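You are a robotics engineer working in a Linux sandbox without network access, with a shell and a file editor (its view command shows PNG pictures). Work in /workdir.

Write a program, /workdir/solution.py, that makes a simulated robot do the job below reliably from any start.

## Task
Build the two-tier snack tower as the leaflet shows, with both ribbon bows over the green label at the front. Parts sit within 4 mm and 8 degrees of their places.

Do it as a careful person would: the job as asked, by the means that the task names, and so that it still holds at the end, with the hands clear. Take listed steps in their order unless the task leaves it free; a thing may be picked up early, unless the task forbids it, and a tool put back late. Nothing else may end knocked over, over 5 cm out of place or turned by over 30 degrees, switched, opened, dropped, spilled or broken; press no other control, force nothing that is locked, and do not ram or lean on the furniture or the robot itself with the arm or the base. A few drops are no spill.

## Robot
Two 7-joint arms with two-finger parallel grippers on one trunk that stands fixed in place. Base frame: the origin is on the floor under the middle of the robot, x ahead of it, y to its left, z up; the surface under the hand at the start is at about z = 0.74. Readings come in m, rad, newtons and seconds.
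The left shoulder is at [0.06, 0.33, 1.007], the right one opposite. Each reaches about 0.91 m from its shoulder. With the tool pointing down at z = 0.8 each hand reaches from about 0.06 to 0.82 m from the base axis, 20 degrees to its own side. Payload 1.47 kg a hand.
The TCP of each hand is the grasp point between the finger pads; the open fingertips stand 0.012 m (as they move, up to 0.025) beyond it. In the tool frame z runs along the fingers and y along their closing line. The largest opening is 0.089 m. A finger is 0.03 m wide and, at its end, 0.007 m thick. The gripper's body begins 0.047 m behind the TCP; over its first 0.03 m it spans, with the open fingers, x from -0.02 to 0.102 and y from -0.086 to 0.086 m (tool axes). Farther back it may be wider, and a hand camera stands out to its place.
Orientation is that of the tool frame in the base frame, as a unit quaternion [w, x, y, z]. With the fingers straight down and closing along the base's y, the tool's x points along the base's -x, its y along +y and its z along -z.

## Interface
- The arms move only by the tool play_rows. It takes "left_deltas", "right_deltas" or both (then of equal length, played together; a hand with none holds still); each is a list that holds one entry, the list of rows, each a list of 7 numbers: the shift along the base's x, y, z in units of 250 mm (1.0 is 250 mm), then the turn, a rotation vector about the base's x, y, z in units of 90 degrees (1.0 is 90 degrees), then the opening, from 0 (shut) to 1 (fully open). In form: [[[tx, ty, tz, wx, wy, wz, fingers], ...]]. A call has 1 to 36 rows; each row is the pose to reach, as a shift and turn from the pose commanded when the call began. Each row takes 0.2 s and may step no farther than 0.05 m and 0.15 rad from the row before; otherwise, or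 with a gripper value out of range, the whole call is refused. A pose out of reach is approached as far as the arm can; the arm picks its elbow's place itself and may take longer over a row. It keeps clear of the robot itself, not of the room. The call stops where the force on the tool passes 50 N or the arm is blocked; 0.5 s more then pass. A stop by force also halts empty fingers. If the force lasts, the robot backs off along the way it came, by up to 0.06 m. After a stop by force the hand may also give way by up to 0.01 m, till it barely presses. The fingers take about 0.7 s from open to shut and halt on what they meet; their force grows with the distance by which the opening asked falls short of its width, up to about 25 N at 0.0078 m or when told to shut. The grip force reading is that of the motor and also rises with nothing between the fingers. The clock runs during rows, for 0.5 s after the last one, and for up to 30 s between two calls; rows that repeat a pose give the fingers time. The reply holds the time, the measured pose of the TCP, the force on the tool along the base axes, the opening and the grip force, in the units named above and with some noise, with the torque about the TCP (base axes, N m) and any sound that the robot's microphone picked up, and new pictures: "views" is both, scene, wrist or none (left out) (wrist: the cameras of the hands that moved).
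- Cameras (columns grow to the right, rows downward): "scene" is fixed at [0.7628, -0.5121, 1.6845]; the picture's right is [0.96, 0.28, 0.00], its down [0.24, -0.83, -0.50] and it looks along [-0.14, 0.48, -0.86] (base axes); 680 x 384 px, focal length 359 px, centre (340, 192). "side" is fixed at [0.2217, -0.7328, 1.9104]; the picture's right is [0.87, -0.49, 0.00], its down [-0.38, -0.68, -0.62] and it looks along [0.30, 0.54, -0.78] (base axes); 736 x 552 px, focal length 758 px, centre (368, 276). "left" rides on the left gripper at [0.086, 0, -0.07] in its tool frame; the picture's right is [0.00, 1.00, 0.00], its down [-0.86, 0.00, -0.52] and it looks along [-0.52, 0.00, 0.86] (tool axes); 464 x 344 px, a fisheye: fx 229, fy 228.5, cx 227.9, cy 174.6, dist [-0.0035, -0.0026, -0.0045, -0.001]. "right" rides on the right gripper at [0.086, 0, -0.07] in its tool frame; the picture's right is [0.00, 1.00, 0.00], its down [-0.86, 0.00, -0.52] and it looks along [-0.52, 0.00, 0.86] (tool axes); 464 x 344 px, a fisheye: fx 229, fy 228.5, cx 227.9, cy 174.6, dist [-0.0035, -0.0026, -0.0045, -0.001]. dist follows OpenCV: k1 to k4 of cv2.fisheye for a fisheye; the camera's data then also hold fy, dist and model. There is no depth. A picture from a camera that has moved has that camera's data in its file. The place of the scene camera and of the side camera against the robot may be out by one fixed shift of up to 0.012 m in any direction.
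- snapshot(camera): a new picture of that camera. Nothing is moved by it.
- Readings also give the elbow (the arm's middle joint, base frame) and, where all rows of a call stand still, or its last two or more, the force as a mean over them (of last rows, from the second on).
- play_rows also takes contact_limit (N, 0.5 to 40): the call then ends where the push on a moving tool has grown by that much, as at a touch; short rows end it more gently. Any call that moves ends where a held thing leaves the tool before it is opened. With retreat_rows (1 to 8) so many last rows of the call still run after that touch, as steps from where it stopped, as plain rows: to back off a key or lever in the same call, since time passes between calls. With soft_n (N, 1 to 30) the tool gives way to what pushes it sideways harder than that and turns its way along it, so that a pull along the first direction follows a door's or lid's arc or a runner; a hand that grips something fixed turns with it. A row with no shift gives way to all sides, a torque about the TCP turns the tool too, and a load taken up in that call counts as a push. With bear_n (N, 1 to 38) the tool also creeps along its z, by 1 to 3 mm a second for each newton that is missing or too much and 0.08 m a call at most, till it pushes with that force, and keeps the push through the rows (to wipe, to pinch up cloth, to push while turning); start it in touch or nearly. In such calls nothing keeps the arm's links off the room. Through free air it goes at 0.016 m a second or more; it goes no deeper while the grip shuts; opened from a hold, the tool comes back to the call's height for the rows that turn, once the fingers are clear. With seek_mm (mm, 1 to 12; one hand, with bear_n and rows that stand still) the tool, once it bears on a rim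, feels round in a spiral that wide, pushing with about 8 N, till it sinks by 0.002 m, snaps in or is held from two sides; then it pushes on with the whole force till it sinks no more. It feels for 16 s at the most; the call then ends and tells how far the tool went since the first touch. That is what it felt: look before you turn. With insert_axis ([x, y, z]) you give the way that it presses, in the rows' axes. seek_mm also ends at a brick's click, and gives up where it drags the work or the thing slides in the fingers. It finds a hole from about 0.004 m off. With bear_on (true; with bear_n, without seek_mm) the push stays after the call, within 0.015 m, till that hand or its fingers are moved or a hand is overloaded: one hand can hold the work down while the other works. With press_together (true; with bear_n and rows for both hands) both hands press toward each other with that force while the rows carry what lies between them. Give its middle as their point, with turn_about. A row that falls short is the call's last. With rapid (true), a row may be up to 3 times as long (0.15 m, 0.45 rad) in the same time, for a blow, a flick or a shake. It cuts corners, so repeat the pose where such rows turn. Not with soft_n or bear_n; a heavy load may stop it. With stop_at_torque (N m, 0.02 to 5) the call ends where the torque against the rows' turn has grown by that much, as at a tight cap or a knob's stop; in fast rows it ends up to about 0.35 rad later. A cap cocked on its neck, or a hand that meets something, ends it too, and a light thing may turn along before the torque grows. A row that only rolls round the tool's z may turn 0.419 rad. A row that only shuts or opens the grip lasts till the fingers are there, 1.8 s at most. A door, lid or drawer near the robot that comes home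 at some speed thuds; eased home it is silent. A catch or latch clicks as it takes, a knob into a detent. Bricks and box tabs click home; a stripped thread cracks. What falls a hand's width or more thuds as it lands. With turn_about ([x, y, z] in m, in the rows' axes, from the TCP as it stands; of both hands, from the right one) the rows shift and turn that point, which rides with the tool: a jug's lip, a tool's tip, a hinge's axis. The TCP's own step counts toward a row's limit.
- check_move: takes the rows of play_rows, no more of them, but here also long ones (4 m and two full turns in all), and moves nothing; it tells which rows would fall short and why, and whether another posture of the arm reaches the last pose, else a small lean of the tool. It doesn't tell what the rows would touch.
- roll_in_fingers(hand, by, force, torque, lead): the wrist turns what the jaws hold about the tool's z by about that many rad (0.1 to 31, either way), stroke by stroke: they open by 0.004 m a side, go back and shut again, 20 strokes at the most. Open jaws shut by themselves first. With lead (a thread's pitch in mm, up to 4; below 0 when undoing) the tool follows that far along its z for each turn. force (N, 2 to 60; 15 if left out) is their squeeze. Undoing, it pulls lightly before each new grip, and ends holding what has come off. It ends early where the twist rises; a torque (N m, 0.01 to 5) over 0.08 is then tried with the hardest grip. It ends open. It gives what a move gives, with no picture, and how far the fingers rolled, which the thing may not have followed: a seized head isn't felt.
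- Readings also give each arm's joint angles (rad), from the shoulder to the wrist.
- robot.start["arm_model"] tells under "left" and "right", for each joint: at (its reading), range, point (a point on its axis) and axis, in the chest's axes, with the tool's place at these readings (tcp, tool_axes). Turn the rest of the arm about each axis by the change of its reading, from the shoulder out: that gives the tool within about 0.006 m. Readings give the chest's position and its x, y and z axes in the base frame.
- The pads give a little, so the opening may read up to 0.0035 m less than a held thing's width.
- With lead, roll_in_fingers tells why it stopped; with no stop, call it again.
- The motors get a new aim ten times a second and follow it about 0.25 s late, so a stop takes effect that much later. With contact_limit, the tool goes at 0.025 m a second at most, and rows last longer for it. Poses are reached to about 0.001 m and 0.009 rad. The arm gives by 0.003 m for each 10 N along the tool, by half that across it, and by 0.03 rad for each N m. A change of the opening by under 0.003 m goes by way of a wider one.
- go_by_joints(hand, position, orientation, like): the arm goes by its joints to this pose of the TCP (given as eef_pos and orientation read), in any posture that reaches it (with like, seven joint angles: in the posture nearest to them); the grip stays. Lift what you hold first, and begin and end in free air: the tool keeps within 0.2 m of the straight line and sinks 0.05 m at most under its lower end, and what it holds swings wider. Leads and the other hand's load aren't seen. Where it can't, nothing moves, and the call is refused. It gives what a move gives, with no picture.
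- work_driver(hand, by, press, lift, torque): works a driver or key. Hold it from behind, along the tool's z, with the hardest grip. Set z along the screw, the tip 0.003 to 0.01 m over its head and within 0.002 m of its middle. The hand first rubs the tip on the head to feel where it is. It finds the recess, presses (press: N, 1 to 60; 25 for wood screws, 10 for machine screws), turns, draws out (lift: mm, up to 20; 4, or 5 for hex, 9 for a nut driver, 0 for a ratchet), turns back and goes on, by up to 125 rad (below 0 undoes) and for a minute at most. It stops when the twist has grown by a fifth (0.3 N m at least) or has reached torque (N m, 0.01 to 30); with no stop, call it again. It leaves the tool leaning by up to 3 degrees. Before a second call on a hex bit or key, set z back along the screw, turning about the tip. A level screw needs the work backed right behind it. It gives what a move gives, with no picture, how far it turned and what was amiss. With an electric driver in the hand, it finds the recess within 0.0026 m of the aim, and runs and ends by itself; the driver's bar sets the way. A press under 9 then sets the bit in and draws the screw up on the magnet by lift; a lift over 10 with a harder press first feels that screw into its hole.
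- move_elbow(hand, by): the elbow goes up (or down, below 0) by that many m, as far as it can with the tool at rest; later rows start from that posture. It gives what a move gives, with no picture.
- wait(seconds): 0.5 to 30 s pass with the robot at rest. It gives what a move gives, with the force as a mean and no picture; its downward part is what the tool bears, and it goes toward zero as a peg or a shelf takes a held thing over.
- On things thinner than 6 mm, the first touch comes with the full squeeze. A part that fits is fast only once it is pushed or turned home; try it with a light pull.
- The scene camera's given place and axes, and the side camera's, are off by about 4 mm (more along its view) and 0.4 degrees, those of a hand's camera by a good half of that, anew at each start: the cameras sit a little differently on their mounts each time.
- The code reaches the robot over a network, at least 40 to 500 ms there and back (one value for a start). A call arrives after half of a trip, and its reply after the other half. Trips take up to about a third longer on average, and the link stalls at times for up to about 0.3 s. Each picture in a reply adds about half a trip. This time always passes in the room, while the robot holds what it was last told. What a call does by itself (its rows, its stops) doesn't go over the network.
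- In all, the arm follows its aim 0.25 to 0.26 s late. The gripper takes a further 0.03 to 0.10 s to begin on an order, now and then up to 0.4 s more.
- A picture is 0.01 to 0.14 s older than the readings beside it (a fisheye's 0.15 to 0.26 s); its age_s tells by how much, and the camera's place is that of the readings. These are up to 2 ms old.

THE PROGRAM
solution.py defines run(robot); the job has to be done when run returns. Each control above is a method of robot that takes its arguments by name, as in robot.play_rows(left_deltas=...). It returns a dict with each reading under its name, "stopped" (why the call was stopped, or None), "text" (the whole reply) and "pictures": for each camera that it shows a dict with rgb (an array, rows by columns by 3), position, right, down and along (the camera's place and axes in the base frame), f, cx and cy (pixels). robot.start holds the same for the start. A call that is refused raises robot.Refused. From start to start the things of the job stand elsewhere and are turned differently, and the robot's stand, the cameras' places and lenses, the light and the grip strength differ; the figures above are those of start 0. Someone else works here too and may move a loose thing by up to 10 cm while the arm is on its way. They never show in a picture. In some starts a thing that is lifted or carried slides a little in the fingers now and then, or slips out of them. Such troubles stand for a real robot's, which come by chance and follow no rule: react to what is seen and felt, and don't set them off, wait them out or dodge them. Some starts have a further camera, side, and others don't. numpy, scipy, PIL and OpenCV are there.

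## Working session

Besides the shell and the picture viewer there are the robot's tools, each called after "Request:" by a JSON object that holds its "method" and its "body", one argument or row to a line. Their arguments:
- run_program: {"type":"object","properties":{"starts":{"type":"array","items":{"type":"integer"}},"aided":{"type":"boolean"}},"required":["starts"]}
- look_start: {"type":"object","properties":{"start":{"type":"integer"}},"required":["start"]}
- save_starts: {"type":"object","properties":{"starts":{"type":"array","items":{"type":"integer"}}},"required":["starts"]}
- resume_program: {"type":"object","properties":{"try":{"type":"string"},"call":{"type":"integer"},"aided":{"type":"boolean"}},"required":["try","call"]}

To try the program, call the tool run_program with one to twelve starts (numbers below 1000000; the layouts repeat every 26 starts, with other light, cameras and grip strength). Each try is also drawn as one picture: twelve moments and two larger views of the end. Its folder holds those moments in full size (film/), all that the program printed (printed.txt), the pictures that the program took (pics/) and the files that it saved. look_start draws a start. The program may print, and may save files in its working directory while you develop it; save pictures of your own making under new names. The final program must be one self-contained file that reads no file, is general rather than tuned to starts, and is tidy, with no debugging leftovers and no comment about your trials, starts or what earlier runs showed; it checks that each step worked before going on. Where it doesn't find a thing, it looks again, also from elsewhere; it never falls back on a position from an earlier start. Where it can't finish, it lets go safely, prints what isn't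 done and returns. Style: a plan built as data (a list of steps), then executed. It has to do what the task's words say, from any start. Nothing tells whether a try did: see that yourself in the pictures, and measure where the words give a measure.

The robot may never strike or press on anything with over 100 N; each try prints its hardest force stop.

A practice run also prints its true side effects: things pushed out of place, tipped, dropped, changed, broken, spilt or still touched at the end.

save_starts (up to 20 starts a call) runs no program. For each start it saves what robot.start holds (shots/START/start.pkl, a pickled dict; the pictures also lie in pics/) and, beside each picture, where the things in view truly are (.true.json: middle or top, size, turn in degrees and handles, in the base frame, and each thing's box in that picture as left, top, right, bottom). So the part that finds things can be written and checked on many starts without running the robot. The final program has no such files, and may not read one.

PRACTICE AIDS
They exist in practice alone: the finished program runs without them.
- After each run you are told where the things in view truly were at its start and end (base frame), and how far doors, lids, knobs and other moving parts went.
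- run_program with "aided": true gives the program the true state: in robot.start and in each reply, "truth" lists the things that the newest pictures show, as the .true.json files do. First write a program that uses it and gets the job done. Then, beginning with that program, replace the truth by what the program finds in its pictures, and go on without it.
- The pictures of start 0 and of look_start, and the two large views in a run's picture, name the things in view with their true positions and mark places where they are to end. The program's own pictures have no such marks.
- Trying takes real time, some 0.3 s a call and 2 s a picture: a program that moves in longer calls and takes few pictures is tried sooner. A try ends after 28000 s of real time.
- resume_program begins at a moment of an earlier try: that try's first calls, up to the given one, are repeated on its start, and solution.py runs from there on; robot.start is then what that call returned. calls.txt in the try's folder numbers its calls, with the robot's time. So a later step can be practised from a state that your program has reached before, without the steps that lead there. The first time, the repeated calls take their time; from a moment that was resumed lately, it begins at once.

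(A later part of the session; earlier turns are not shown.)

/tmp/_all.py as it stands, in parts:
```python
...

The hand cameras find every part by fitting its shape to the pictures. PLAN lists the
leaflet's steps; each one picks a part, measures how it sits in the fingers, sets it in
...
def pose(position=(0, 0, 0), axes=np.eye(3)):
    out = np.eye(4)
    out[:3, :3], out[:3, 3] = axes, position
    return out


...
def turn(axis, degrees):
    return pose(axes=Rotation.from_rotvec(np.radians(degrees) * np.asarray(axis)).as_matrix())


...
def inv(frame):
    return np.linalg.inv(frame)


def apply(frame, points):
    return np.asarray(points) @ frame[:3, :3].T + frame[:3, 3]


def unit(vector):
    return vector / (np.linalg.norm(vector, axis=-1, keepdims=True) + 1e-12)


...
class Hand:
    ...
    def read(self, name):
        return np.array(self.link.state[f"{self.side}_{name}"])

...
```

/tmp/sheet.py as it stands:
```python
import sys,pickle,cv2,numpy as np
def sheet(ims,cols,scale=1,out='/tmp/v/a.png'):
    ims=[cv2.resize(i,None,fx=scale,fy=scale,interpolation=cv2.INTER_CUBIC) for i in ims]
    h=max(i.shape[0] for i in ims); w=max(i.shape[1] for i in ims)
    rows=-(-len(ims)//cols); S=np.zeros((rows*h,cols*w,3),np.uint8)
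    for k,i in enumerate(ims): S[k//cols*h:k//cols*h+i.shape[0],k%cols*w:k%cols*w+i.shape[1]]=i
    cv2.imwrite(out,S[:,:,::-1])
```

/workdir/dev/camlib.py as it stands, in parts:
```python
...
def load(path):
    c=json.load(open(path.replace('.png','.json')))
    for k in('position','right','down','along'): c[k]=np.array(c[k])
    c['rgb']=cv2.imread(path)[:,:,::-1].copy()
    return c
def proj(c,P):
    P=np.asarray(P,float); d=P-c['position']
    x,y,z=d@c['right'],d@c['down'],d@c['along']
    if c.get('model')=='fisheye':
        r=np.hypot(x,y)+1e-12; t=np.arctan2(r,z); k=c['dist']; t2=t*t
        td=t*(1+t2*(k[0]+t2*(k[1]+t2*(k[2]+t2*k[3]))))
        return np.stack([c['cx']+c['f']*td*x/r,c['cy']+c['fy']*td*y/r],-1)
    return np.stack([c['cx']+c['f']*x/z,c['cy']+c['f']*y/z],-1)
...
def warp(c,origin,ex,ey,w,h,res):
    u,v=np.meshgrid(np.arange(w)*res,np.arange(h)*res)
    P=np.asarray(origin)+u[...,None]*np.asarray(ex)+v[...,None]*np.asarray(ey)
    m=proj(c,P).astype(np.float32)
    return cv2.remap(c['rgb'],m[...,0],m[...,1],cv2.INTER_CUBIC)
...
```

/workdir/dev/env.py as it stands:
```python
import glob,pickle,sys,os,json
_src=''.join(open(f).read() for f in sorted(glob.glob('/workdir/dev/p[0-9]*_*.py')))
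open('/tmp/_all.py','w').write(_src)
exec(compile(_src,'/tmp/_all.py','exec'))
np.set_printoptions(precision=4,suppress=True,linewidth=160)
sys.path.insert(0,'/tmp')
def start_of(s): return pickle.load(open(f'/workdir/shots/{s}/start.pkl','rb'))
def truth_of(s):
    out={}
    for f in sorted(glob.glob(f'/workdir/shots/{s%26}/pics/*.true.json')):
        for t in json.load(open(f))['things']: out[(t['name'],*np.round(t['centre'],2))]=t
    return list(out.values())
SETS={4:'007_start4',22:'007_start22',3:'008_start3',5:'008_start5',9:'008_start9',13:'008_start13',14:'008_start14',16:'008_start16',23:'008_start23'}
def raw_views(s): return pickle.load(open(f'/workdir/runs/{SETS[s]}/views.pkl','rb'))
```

View /tmp/v/a.png

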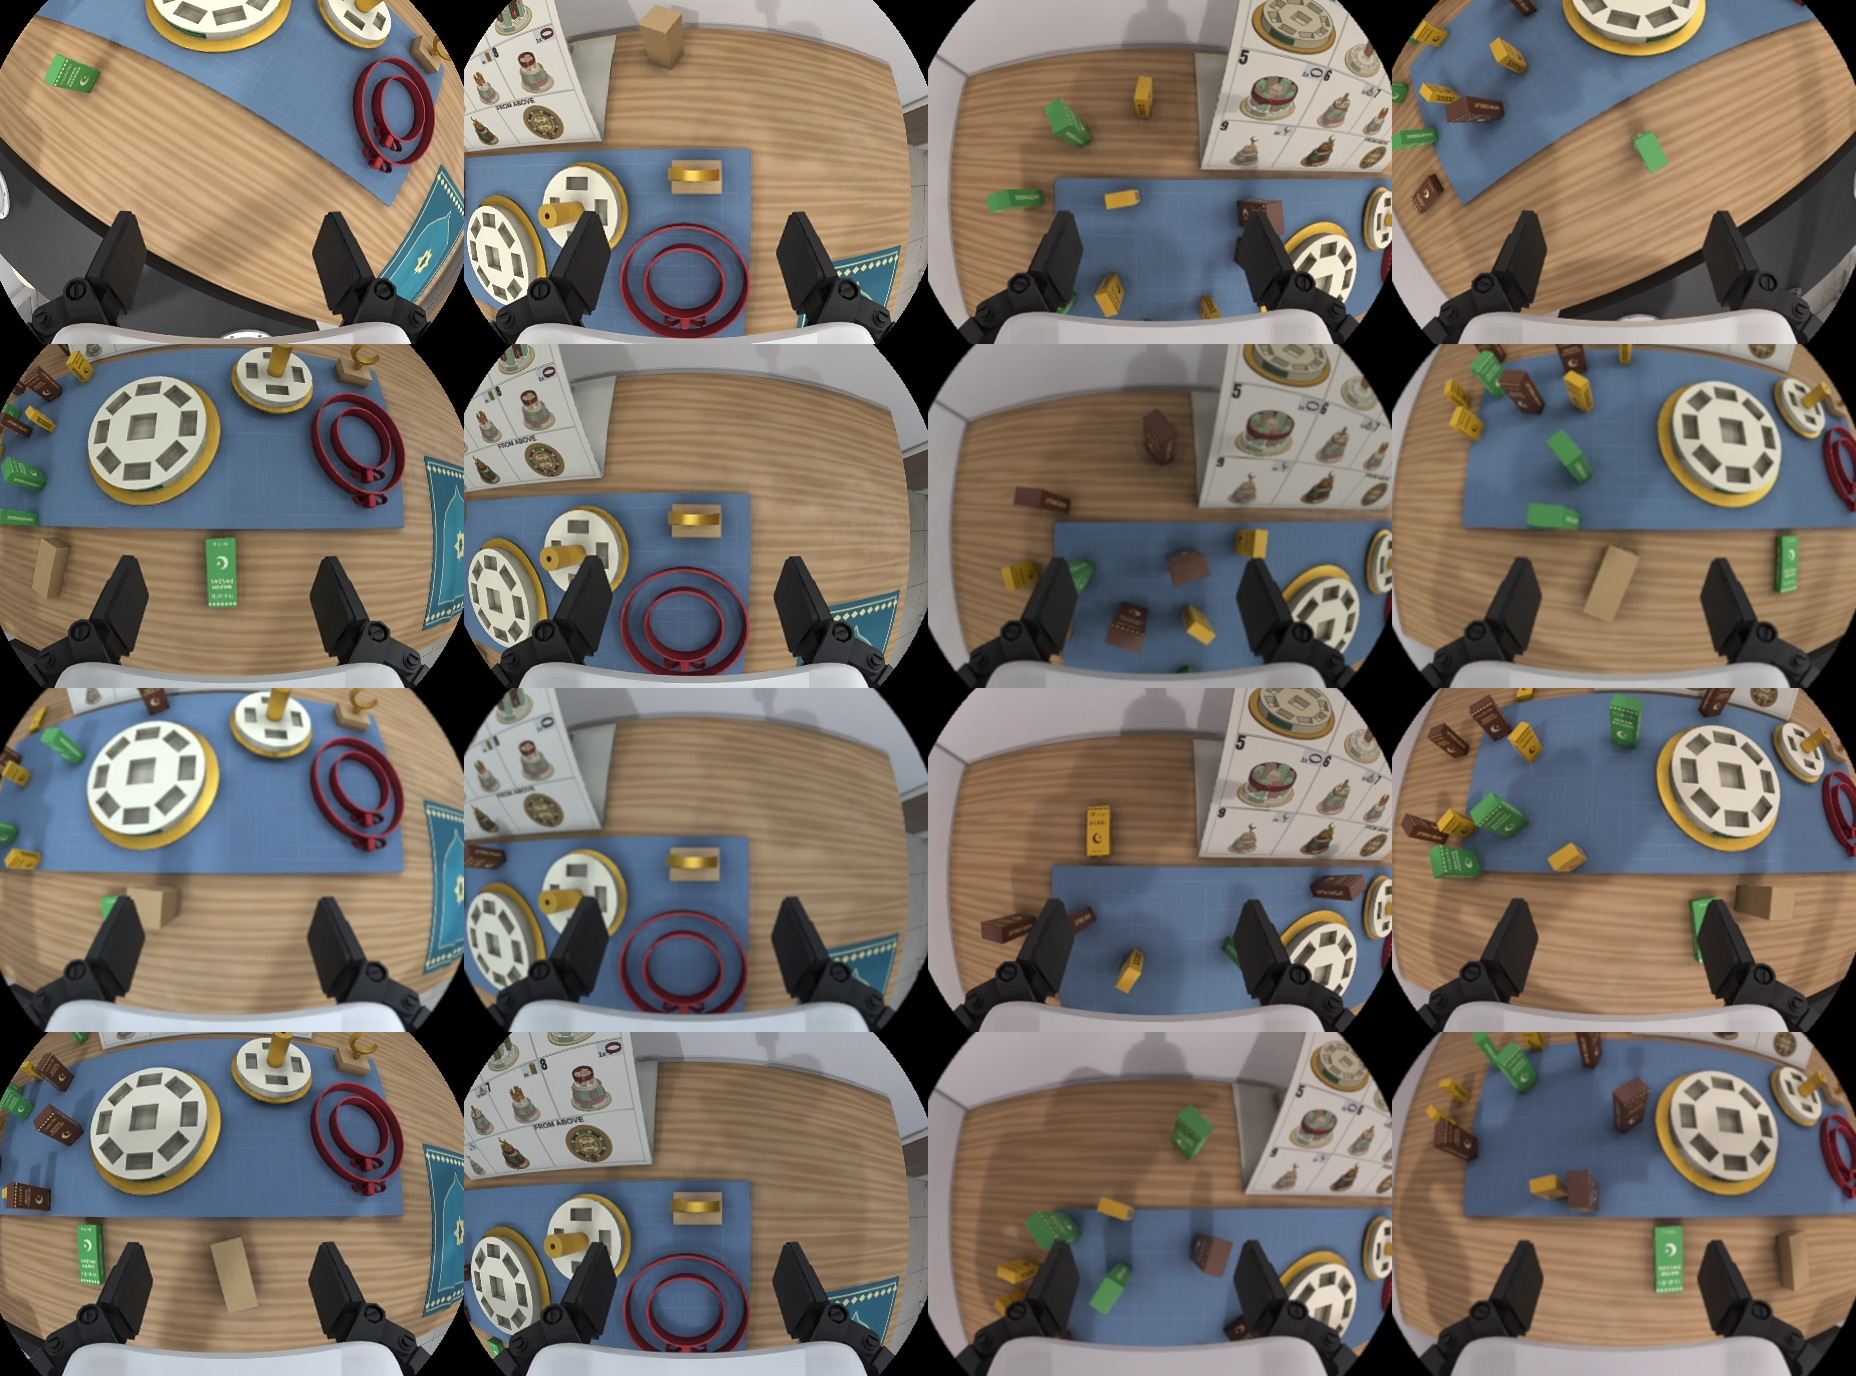

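```bash
cd /workdir/dev; cat > /tmp/col.py <<'E'
from env import *
from camlib import proj,onz
def P(p): return {k:(np.array(v) if k in('position','right','down','along') else v) for k,v in p.items()}
rng=np.random.default_rng(0)
D={}
def logs(rgb):
    l=np.log(cv2.GaussianBlur(rgb.astype(np.float32),(0,0),.8)+4); return np.stack([l[...,0]-l[...,1],l[...,1]-l[...,2],l[...,1]],-1)
for s in SETS:
    T=truth_of(s); V=raw_views(s)
    hoop=[t for t in T if 'hoop' in t['name']][0]['centre']; base=[t for t in T if 'base' in t['name']][0]['centre']
    for hand in('left','right'):
        vs=[P(v[2]) for v in V if v[1]==hand]; Ls=[logs(v['rgb']) for v in vs]
        mats=[np.median(L[(L[...,0]<-.12)&(L[...,1]<-.12)&(L[...,2]>4)],0) for L in Ls]
        wb=np.median(mats,0); print(s,hand,wb,np.std(mats,0), np.median([np.median(L[325:340,150:310].reshape(-1,3),0) for L in Ls],0))
        for v,L in zip(vs,Ls):
            L=L-wb
            def samp(name,pts):
                uv=proj(v,pts).round().astype(int); ok=(uv[:,0]>40)&(uv[:,0]<424)&(uv[:,1]>5)&(uv[:,1]<205)
                D.setdefault(name,[]).append(L[uv[ok,1],uv[ok,0]])
            for t in T:
                if t['name'].split()[0] in('pandan','chocolate','toffee','card') and t['tilt']==0:
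                    F=pose(t['centre'])@turn(Z,t['yaw']); h=np.array(t['size'])/2
                    if np.linalg.norm(F[:3,3]-v['position'])>.45: continue
                    for ax in range(3):
                        for sg in(1,-1):
                            n=F[:3,ax]*sg
                            if n@unit(v['position']-F[:3,3]-n*h[ax])<.3: continue
                            q=rng.uniform(-.6,.6,(20,3))*h; q[:,ax]=sg*h[ax]; samp(t['name'].split()[0]+('top' if ax==2 else 'side'),apply(F,q))
            samp('wood',np.c_[rng.uniform(.25,.42,200),rng.uniform(-.3,.4,200),np.full(200,.74)])
            samp('woodfar',np.c_[rng.uniform(.85,.95,200),hoop[1]+.33+rng.choice([-1,1],200)*rng.uniform(.3,.5,200),np.full(200,.74)])
            a=rng.uniform(0,7,50); c=np.c_[np.cos(a),np.sin(a),0*a]
            samp('gold',base+c*.103+[0,0,-.012]); samp('white',base+c*.04+[0,0,.016]); samp('hoop',hoop+c*.084+[.0095,0,0.004])
for k,d in D.items():
    d=np.vstack(d); d=np.c_[d,d[:,0]-d[:,1]]; print(f'{k:14}',len(d),*[np.percentile(d[:,i],[10,50,90]).round(2) for i in range(4)])
cols=dict(pandan=(0,255,0),chocolate=(0,0,160),toffee=(0,220,255),card=(255,0,255),wood=(255,160,0),gold=(120,120,120),white=(255,255,255),hoop=(0,0,255))
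im=np.zeros((900,1400,3),np.uint8)
for k,d in D.items():
    c=[v for n,v in cols.items() if k.startswith(n)][0]
    for p in rng.permutation(np.vstack(d))[:2500]: cv2.circle(im,(int(400+p[0]*500),int(850-p[1]*450)),1,c,-1)
for a in np.arange(-.5,2,.25):
    for b in np.arange(0,2,.25): cv2.drawMarker(im,(int(400+a*500),int(850-b*450)),(200,200,200),0,8)
cv2.imwrite('/tmp/v/a.png',im)
E
python3 -c "exec(open('/tmp/col.py').read())"
```

```text
4 left [-0.1516 -0.1569  4.7399] [0.002  0.0025 0.052 ] [0.0535 0.0426 5.2791]
4 right [-0.1698 -0.1716  4.697 ] [0.0035 0.0013 0.0404] [0.0538 0.0648 5.0328]
22 left [-0.1803 -0.192   4.6905] [0.0015 0.002  0.0514] [0.0296 0.0079 5.2707]
22 right [-0.2101 -0.197   4.7848] [0.0043 0.0026 0.0633] [0.1226 0.0369 4.8327]
3 left [-0.2347 -0.2083  4.6377] [0.0034 0.0036 0.0538] [0.1621 0.2341 4.8832]
3 right [-0.2043 -0.1942  4.5115] [0.003  0.0033 0.0573] [0.0535 0.0707 4.8092]
5 left [-0.1887 -0.164   4.7299] [0.0018 0.001  0.0499] [0.0236 0.0293 5.3256]
5 right [-0.1944 -0.1771  4.718 ] [0.0037 0.0021 0.0659] [0.022  0.0309 5.1025]
9 left [-0.2095 -0.2033  4.5926] [0.002  0.0015 0.0724] [0.0176 0.0093 4.9063]
9 right [-0.2353 -0.2153  4.6931] [0.0042 0.0024 0.0419] [-0.0071  0.0076  5.0226]
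13 left [-0.1795 -0.1894  4.8502] [0.001  0.0041 0.0421] [0.0419 0.0308 5.1681]
13 right [-0.218  -0.2036  4.7139] [0.0027 0.0022 0.0587] [-0.0147 -0.0014  5.2772]
14 left [-0.1738 -0.2077  4.6688] [0.0012 0.0019 0.0434] [ 0.045  -0.0022  5.1548]
14 right [-0.268  -0.2594  4.7002] [0.0047 0.003  0.0908] [-0.051  -0.0465  5.1283]
16 left [-0.1729 -0.2235  4.6835] [0.0017 0.0021 0.0715] [ 0.0411 -0.0229  5.2203]
16 right [-0.2497 -0.2552  4.6058] [0.0036 0.0015 0.0366] [-0.0362 -0.046   5.2361]
23 left [-0.1666 -0.1935  4.803 ] [0.0028 0.0017 0.0705] [0.0427 0.0022 5.3718]
23 right [-0.2131 -0.2167  4.8558] [0.003  0.0012 0.0364] [-0.0062 -0.0189  5.4281]
chocolateside  2942 [0.4  0.52 0.65] [0.31 0.45 0.56] [-1.05 -0.72 -0.27] [-0.06  0.08  0.24]
chocolatetop   1832 [0.42 0.52 0.56] [0.28 0.34 0.38] [-0.57 -0.44 -0.17] [0.13 0.18 0.2 ]
cardside       706 [0.38 0.41 0.44] [0.49 0.52 0.55] [-0.42 -0.25 -0.01] [-0.13 -0.11 -0.09]
cardtop        325 [0.37 0.37 0.39] [0.5  0.51 0.53] [0.18 0.29 0.4 ] [-0.15 -0.14 -0.12]
wood           2706 [0.39 0.41 0.44] [0.45 0.49 0.53] [0.07 0.27 0.38] [-0.11 -0.08 -0.06]
woodfar        4782 [0.4  0.43 0.46] [0.48 0.5  0.53] [-0.22  0.05  0.23] [-0.09 -0.07 -0.04]
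gold           4068 [0.23 0.38 0.44] [0.32 0.87 1.08] [0.05 0.4  0.69] [-0.64 -0.49 -0.08]
white          4428 [0.21 0.23 0.24] [0.28 0.31 0.32] [0.62 0.69 0.77] [-0.09 -0.08 -0.06]
hoop           1361 [0.67 1.21 1.38] [0.01 0.05 0.13] [-1.45 -1.2  -0.39] [0.62 1.13 1.35]
pandanside     1890 [-0.41 -0.22 -0.05] [0.56 0.68 0.81] [-0.22  0.02  0.24] [-1.21 -0.9  -0.62]
pandantop      1555 [-0.37 -0.33 -0.22] [0.64 0.73 0.76] [0.16 0.29 0.44] [-1.13 -1.06 -0.85]
toffeeside     2592 [0.42 0.47 0.52] [0.82 1.2  1.45] [-0.51 -0.21  0.08] [-0.96 -0.73 -0.38]
toffeetop      1950 [0.4  0.44 0.45] [0.85 1.16 1.29] [0.19 0.36 0.49] [-0.85 -0.72 -0.45]
```

View /tmp/v/a.png

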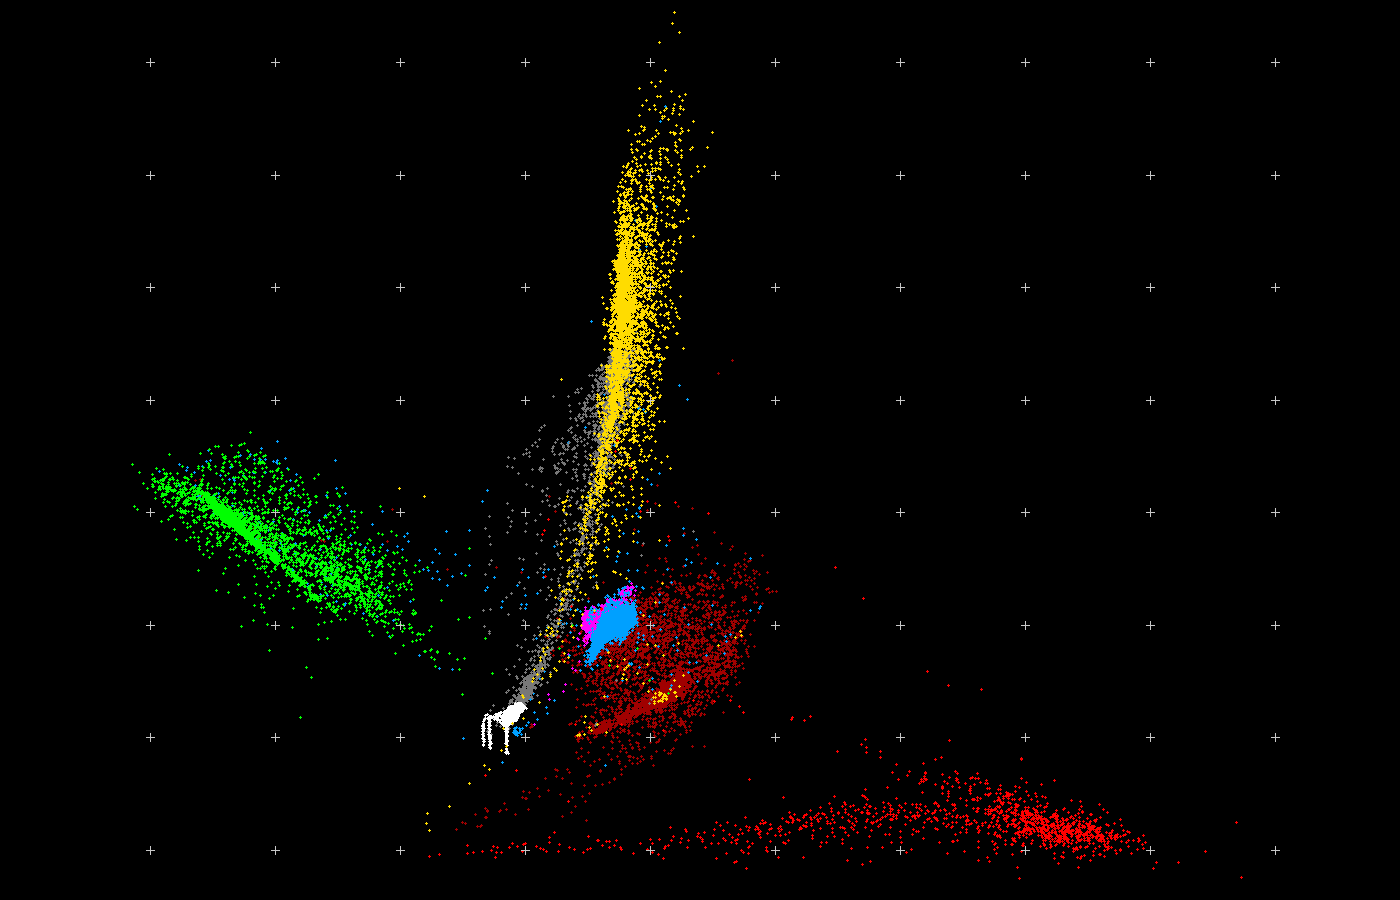

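```bash
cd /workdir/dev; cat > /tmp/col2.py <<'E'
from env import *
from sheet import sheet
def logs(rgb,s):
    l=np.log(cv2.GaussianBlur(rgb.astype(np.float32),(0,0),s)+4); return np.stack([l[...,0]-l[...,1],l[...,1]-l[...,2],l[...,1]],-1)
ims=[]
for s,ks in ((22,(2,3)),(9,(0,15)),(14,(0,15)),(16,(0,15)),(4,(0,15)),(5,(0,1))):
    V=raw_views(s)
    for k in ks:
        Ls=[logs(v[2]['rgb'],1) for v in V if v[1]==V[k][1]]
        wb=np.median([np.median(L[(L[...,0]+L[...,1]<-.2)&(L[...,2]>4)],0) for L in Ls],0)
        L=logs(V[k][2]['rgb'],1.3)-wb
        d=L[...,1]*.7-L[...,0]
        g=np.clip((d+.06)/.08*255+128,0,255).astype(np.uint8)
        g=cv2.applyColorMap(g,cv2.COLORMAP_JET)[:,:,::-1].copy()
        g[(np.abs(L[...,1]-.52)>.12)|(np.abs(L[...,0]-.42)>.12)]=0
        ims.append(g)
sheet(ims,4,1.0)
E
python3 -c "exec(open('/tmp/col2.py').read())"
```

```text
(no output)
```

View /tmp/v/a.png

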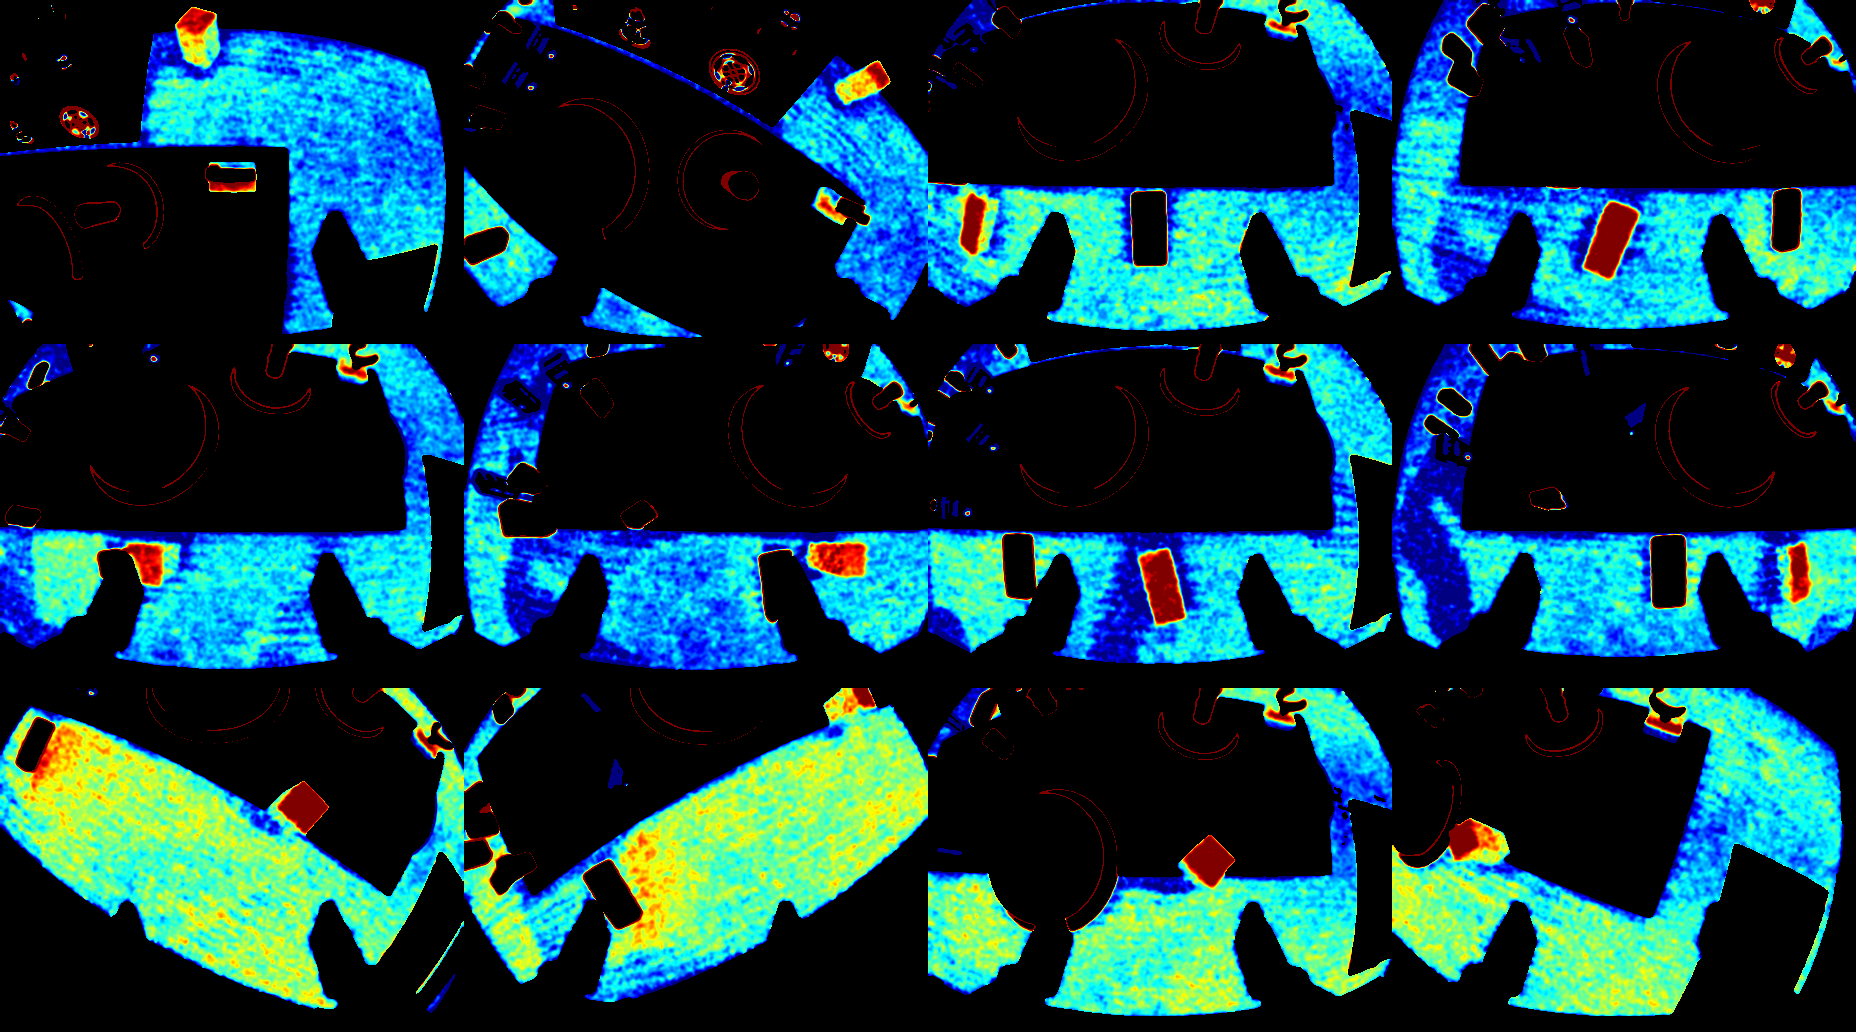

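```bash
cd /workdir/dev; cat >> env.py <<'E'
def room_of(s):
    h=[t for t in truth_of(s) if 'hoop' in t['name']][0]['centre']
    return np.array([round(h[0]/.05-11.6)*.05+.62,round((h[1]+.04)/.05)*.05+.29,0])
def P(p): return {k:(np.array(v) if k in('position','right','down','along') else v) for k,v in p.items()}
E
python3 - <<'E'
from env import *
from camlib import warp
from sheet import sheet
ims=[]
for s in range(26):
    st=start_of(s); o=room_of(s); c=P(st['pictures']['scene'])
    im=warp(c,o+[.45,.75,.74],-Y,-X,370,230,.004).copy(); cv2.putText(im,f"{s} {o[0]:.2f} {o[1]:.2f} {c['position'][1]:.1f}",(3,225),0,.5,(255,255,0),1)
    for y in(-.21,.21): cv2.circle(im,(int((.75-y)/.004),int((.45-.17)/.004)),2,(255,0,0),-1)
    ims.append(im)
    hp=[t for t in truth_of(s) if 'hoop' in t['name']][0]; tr=[t for t in truth_of(s) if 'tier' in t['name']][0]
    print(s,(np.array(hp['centre'])-o).round(3),hp['yaw'],(np.array(tr['centre'])-o).round(3),tr['yaw'],end=' | ')
sheet(ims,5,1)
E
```

```text
0 [-0.04  -0.33   0.762] -90.0 [ 0.07  -0.19   0.799] -90.0 | 1 [-0.039 -0.33   0.762] -90.0 [ 0.07  -0.19   0.799] -90.0 | 2 [-0.039 -0.33   0.762] -90.0 [ 0.07  -0.19   0.799] -90.0 | 3 [-0.043 -0.32   0.762] -90.0 [ 0.067 -0.179  0.799] -90.0 | 4 [-0.04  -0.33   0.762] -90.0 [ 0.07  -0.19   0.799] -90.0 | 5 [-0.039 -0.33   0.762] -90.0 [ 0.07  -0.19   0.799] -90.0 | 6 [-0.039 -0.33   0.762] -90.0 [ 0.07  -0.19   0.799] -90.0 | 7 [-0.039 -0.33   0.762] -90.0 [ 0.07  -0.19   0.799] -90.0 | 8 [-0.039 -0.33   0.762] -90.0 [ 0.07  -0.19   0.799] -90.0 | 9 [-0.039 -0.33   0.762] -90.0 [ 0.07  -0.19   0.799] -90.0 | 10 [-0.039 -0.33   0.762] -90.0 [ 0.07  -0.19   0.799] -90.0 | 11 [-0.039 -0.33   0.762] -90.0 [ 0.07  -0.19   0.799] -90.0 | 12 [-0.045 -0.334  0.762] -90.0 [ 0.065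 -0.194  0.799] -90.0 | 13 [-0.039 -0.33   0.762] -90.0 [ 0.07  -0.19   0.799] -90.0 | 14 [-0.039 -0.33   0.762] -90.0 [ 0.07  -0.19   0.799] -90.0 | 15 [-0.04  -0.33   0.762] -90.0 [ 0.07  -0.19   0.799] -90.0 | 16 [-0.039 -0.33   0.762] -90.0 [ 0.07  -0.19   0.799] -90.0 | 17 [-0.039 -0.33   0.762] -90.0 [ 0.07  -0.19   0.799] -90.0 | 18 [-0.039 -0.33   0.762] -90.0 [ 0.07  -0.19   0.799] -90.0 | 19 [-0.041 -0.343  0.762] -90.0 [ 0.067 -0.202  0.799] -90.0 | 20 [-0.039 -0.33   0.762] -90.0 [ 0.07  -0.19   0.799] -90.0 | 21 [-0.04  -0.33   0.762] -90.0 [ 0.07  -0.19   0.799] -90.0 | 22 [-0.039 -0.33   0.762] -90.0 [ 0.07  -0.19   0.799] -90.0 | 23 [-0.04  -0.33   0.762] -90.0 [ 0.07  -0.19   0.799] -90.0 | 24 [-0.039 -0.33   0.762] -90.0 [ 0.07  -0.19   0.799] -90.0 | 25 [-0.039 -0.33   0.762] -90.0 [ 0.07  -0.19   0.799] -90.0 | 
```

View /tmp/v/a.png

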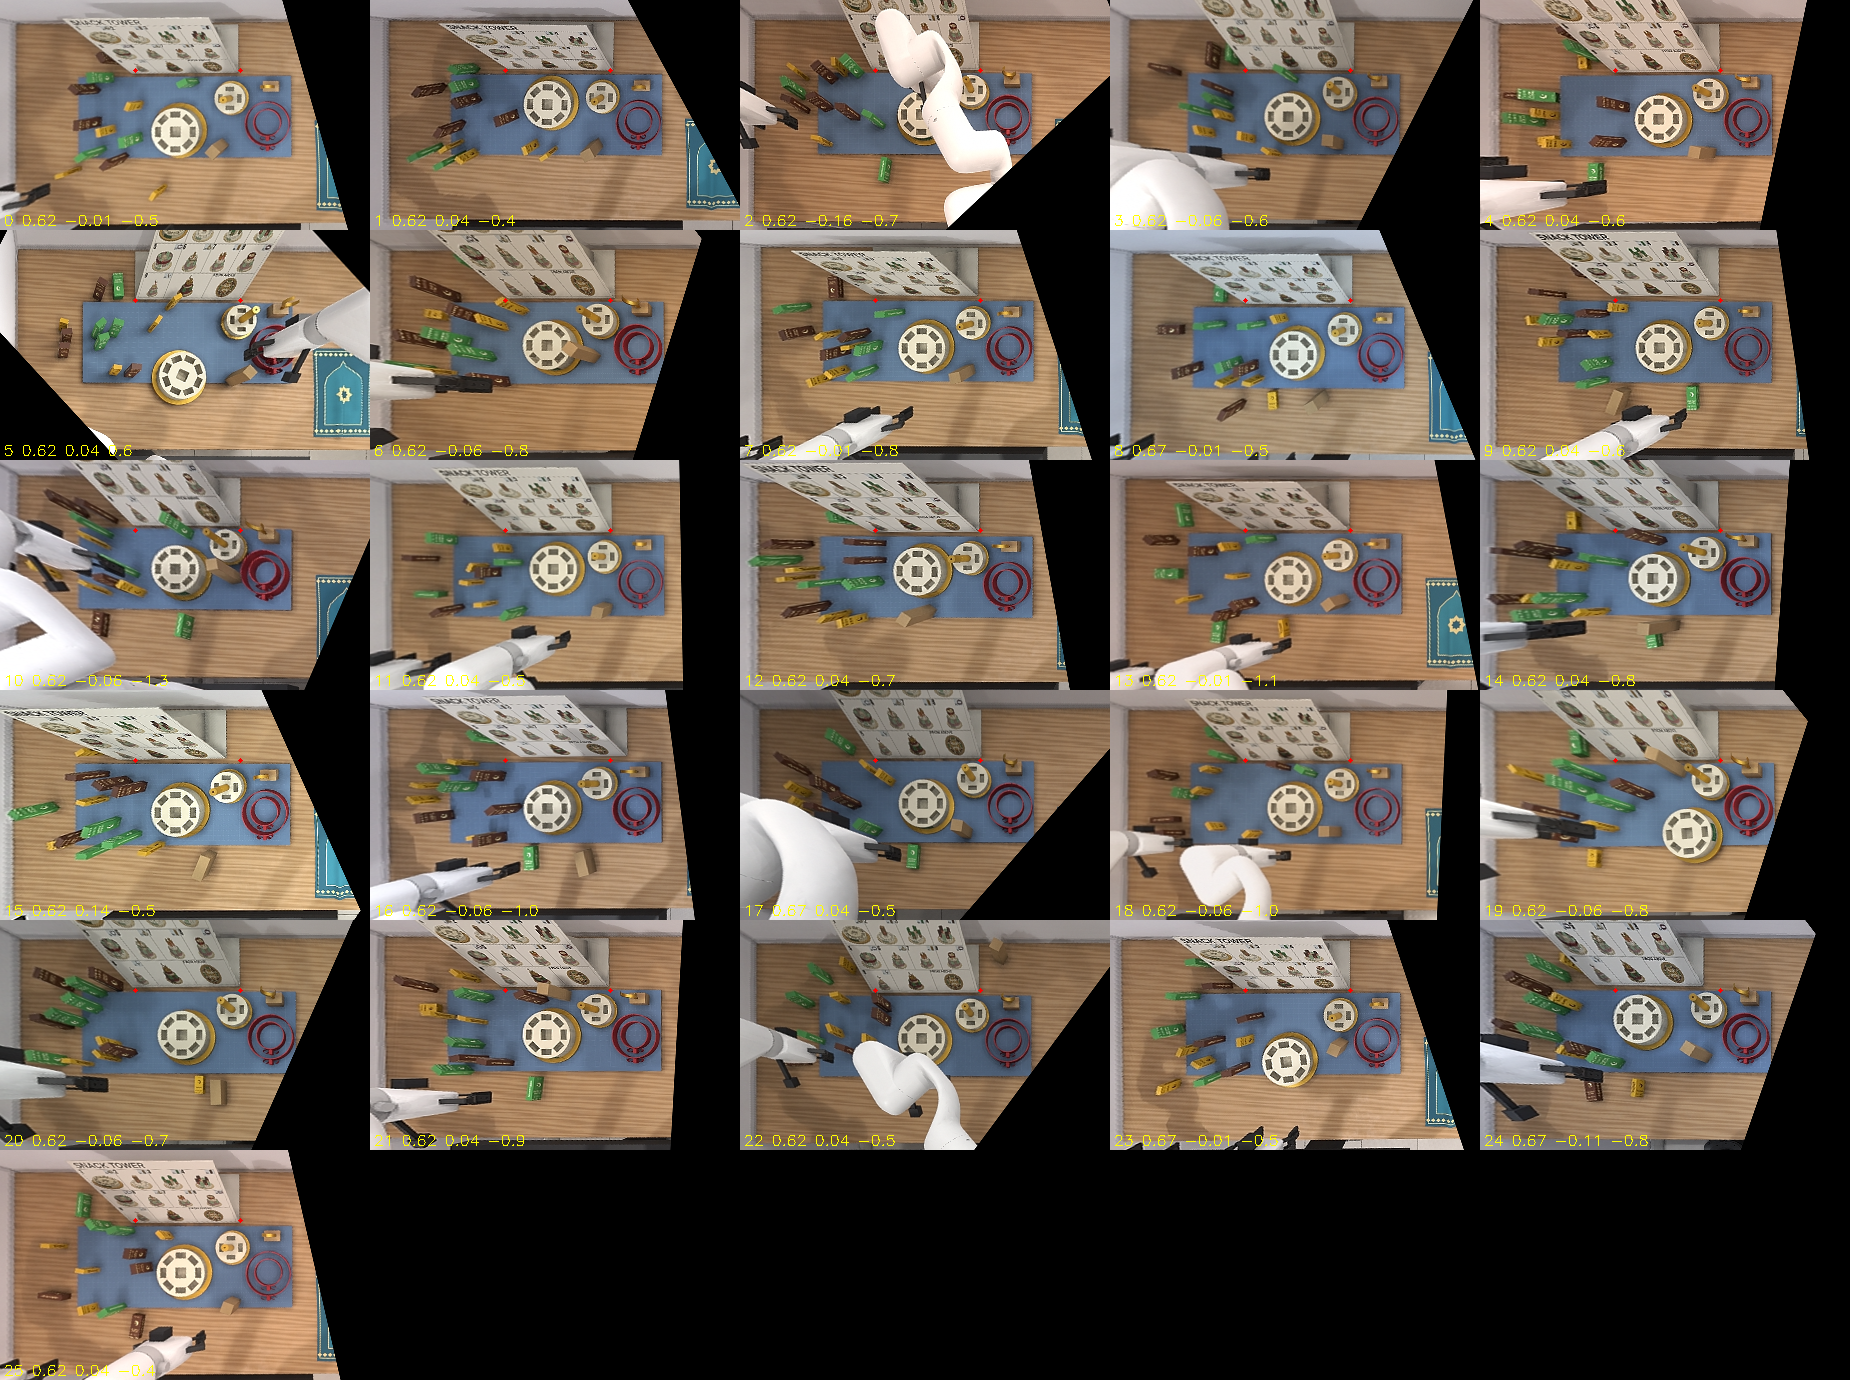

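```bash
cd /workdir/dev; cat > p4_view.py <<'E'
# ---------------------------------------------------------------- pictures

WOOD, BLUE, PAPER, WHITE, CARD, BROWN, YELLOW, GREEN, RED, DARK, UNSEEN = range(11)


def disc(size):
    return cv2.getStructuringElement(cv2.MORPH_ELLIPSE, (size, size))


def tidy(mask, close, open_):
    mask = cv2.morphologyEx(mask.astype(np.uint8), cv2.MORPH_OPEN, disc(2) | 1)
    mask = cv2.morphologyEx(mask, cv2.MORPH_CLOSE, disc(close))
    return cv2.morphologyEx(mask, cv2.MORPH_OPEN, disc(open_)) > 0


def tones(image, blur):
    """Log red over green, log green over blue and log green."""
    logs = np.log(cv2.GaussianBlur(image, (0, 0), blur) + 4)
    return np.dstack([logs[..., 0] - logs[..., 1], logs[..., 1] - logs[..., 2], logs[..., 1]])


@dataclass
class Camera:
    """What has been learnt about a camera: how it sits on its mount, and how it shows mat and wood."""
    mount: np.ndarray = field(default_factory=pose)
    mat: tuple = (-0.2, -0.2, 4.7)
    wood: float = -0.07

    def label(self, image):
        """The colour of every pixel, judged against the blue of the mat."""
        sharp, smooth = tones(image, 0.7), tones(image, 1.3)
        a, b, light = np.moveaxis(smooth, -1, 0)
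        blue = (a + b < -0.2) & (np.abs(a - b) < 0.15) & (light > 3.8)
        if blue.sum() > 4000:
            self.mat = np.median(smooth[blue], 0)
        a, b, _ = np.moveaxis(smooth - self.mat, -1, 0)
        tan, hue = (np.abs(a - 0.41) < 0.1) & (np.abs(b - 0.52) < 0.12), 0.7 * b - a
        if tan.sum() > 20000:
            self.wood = np.median(hue[tan])
        a, b, light = np.moveaxis(sharp - self.mat, -1, 0)
        plain = (np.abs(a - 0.2) < 0.11) & (np.abs(b - 0.25) < 0.17)
        red = a - b > 0.55
        labels = np.full(a.shape, WOOD, np.uint8)
        for colour, mask in (
                (BLUE, (np.abs(a) < 0.1) & (np.abs(b) < 0.12)), (PAPER, plain),
                (WHITE, plain & (b > 0.26) & (light > 0.35)),
                (CARD, tidy(tan & (hue > self.wood + 0.018), 5, 5)), (DARK, plain & (light < -0.6)),
                (BROWN, tidy((a - 0.7 * b > 0.16) & (a > 0.33) & (b > 0.2) & (light < 0.2) & ~red, 7, 3)),
                (YELLOW, tidy((b > 0.72) & (a > 0.22) & (b - a > 0.3), 5, 3)),
                (GREEN, tidy((a < 0.1) & (b > 0.4) & (b - a > 0.45), 7, 3)), (RED, red), (UNSEEN, light < -2.4)):
            labels[mask] = colour
        return labels


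class View:
    """One picture, with the solids of the hand that took it."""

    def __init__(self, picture, camera, gripper=()):
        self.camera, self.gripper = camera, list(gripper)
        axes = np.array([picture["right"], picture["down"], picture["along"]]).T
        self.given = pose(picture["position"], Rotation.from_matrix(axes).as_matrix())
        self.focal = picture["f"], picture.get("fy", picture["f"])
        self.centre = picture["cx"], picture["cy"]
        self.bend = picture.get("dist") if picture.get("model") == "fisheye" else None
        self.image = np.ascontiguousarray(picture["rgb"])
        self.labels = camera.label(self.image.astype(np.float32))

    @property
    def eye(self):
        return self.given @ self.camera.mount

    def pixels(self, x, y, z):
        """Columns and rows of points in the camera's axes."""
        if self.bend is None:
            scale = 1 / np.maximum(z, 1e-3)
        else:
            radius = np.sqrt(x * x + y * y) + 1e-9
            angle = np.arctan2(radius, z)
            k, square = self.bend, np.minimum(angle * angle, 2)
            scale = angle * (1 + square * (k[0] + square * (k[1] + square * (k[2] + square * k[3])))) / radius
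        return self.centre[0] + self.focal[0] * x * scale, self.centre[1] + self.focal[1] * y * scale

    def project(self, points, eye=None):
        local = apply(inv(self.eye if eye is None else eye), points)
        return np.stack(self.pixels(*np.moveaxis(local, -1, 0)), -1)

    def evidence(self, labels, colour):
        """Per pixel: 1 for the colour, -1 for bare background, about 0 where something else may hide it."""
        table = np.full(UNSEEN + 1, -0.2, np.float32)
        table[[WOOD, BLUE, PAPER]], table[[DARK, UNSEEN]] = -1, 0
        table[colour] = 1
        return cv2.GaussianBlur(table[labels], (0, 0), 1.5)


def sample(image, columns, rows, outside=0, method=cv2.INTER_LINEAR):
    columns, rows = (np.atleast_2d(np.asarray(v, np.float32)) for v in (columns, rows))
    return cv2.remap(image, columns, rows, method, borderValue=outside)


E
python3 - <<'E'
from env import *
from sheet import sheet
PAL=np.array([(120,90,60),(60,80,140),(150,150,150),(255,255,255),(255,0,255),(0,255,255),(255,230,0),(0,220,0),(255,0,0),(40,40,40),(0,0,0)],np.uint8)
ims=[]
for s,k in((22,11),(9,11),(14,15),(16,13),(4,12),(23,1),(3,11),(5,5)):
    v=View(raw_views(s)[k][2],Camera()); ims+=[v.image,PAL[v.labels]]
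for n in('011_start25/over1','009_start7/topC'):
    v=View(pickle.load(open(f'../runs/{n}.pkl','rb'))[0],Camera()); ims+=[v.image,PAL[v.labels]]
sheet(ims,4,1)
E
```

```text
(no output)
```

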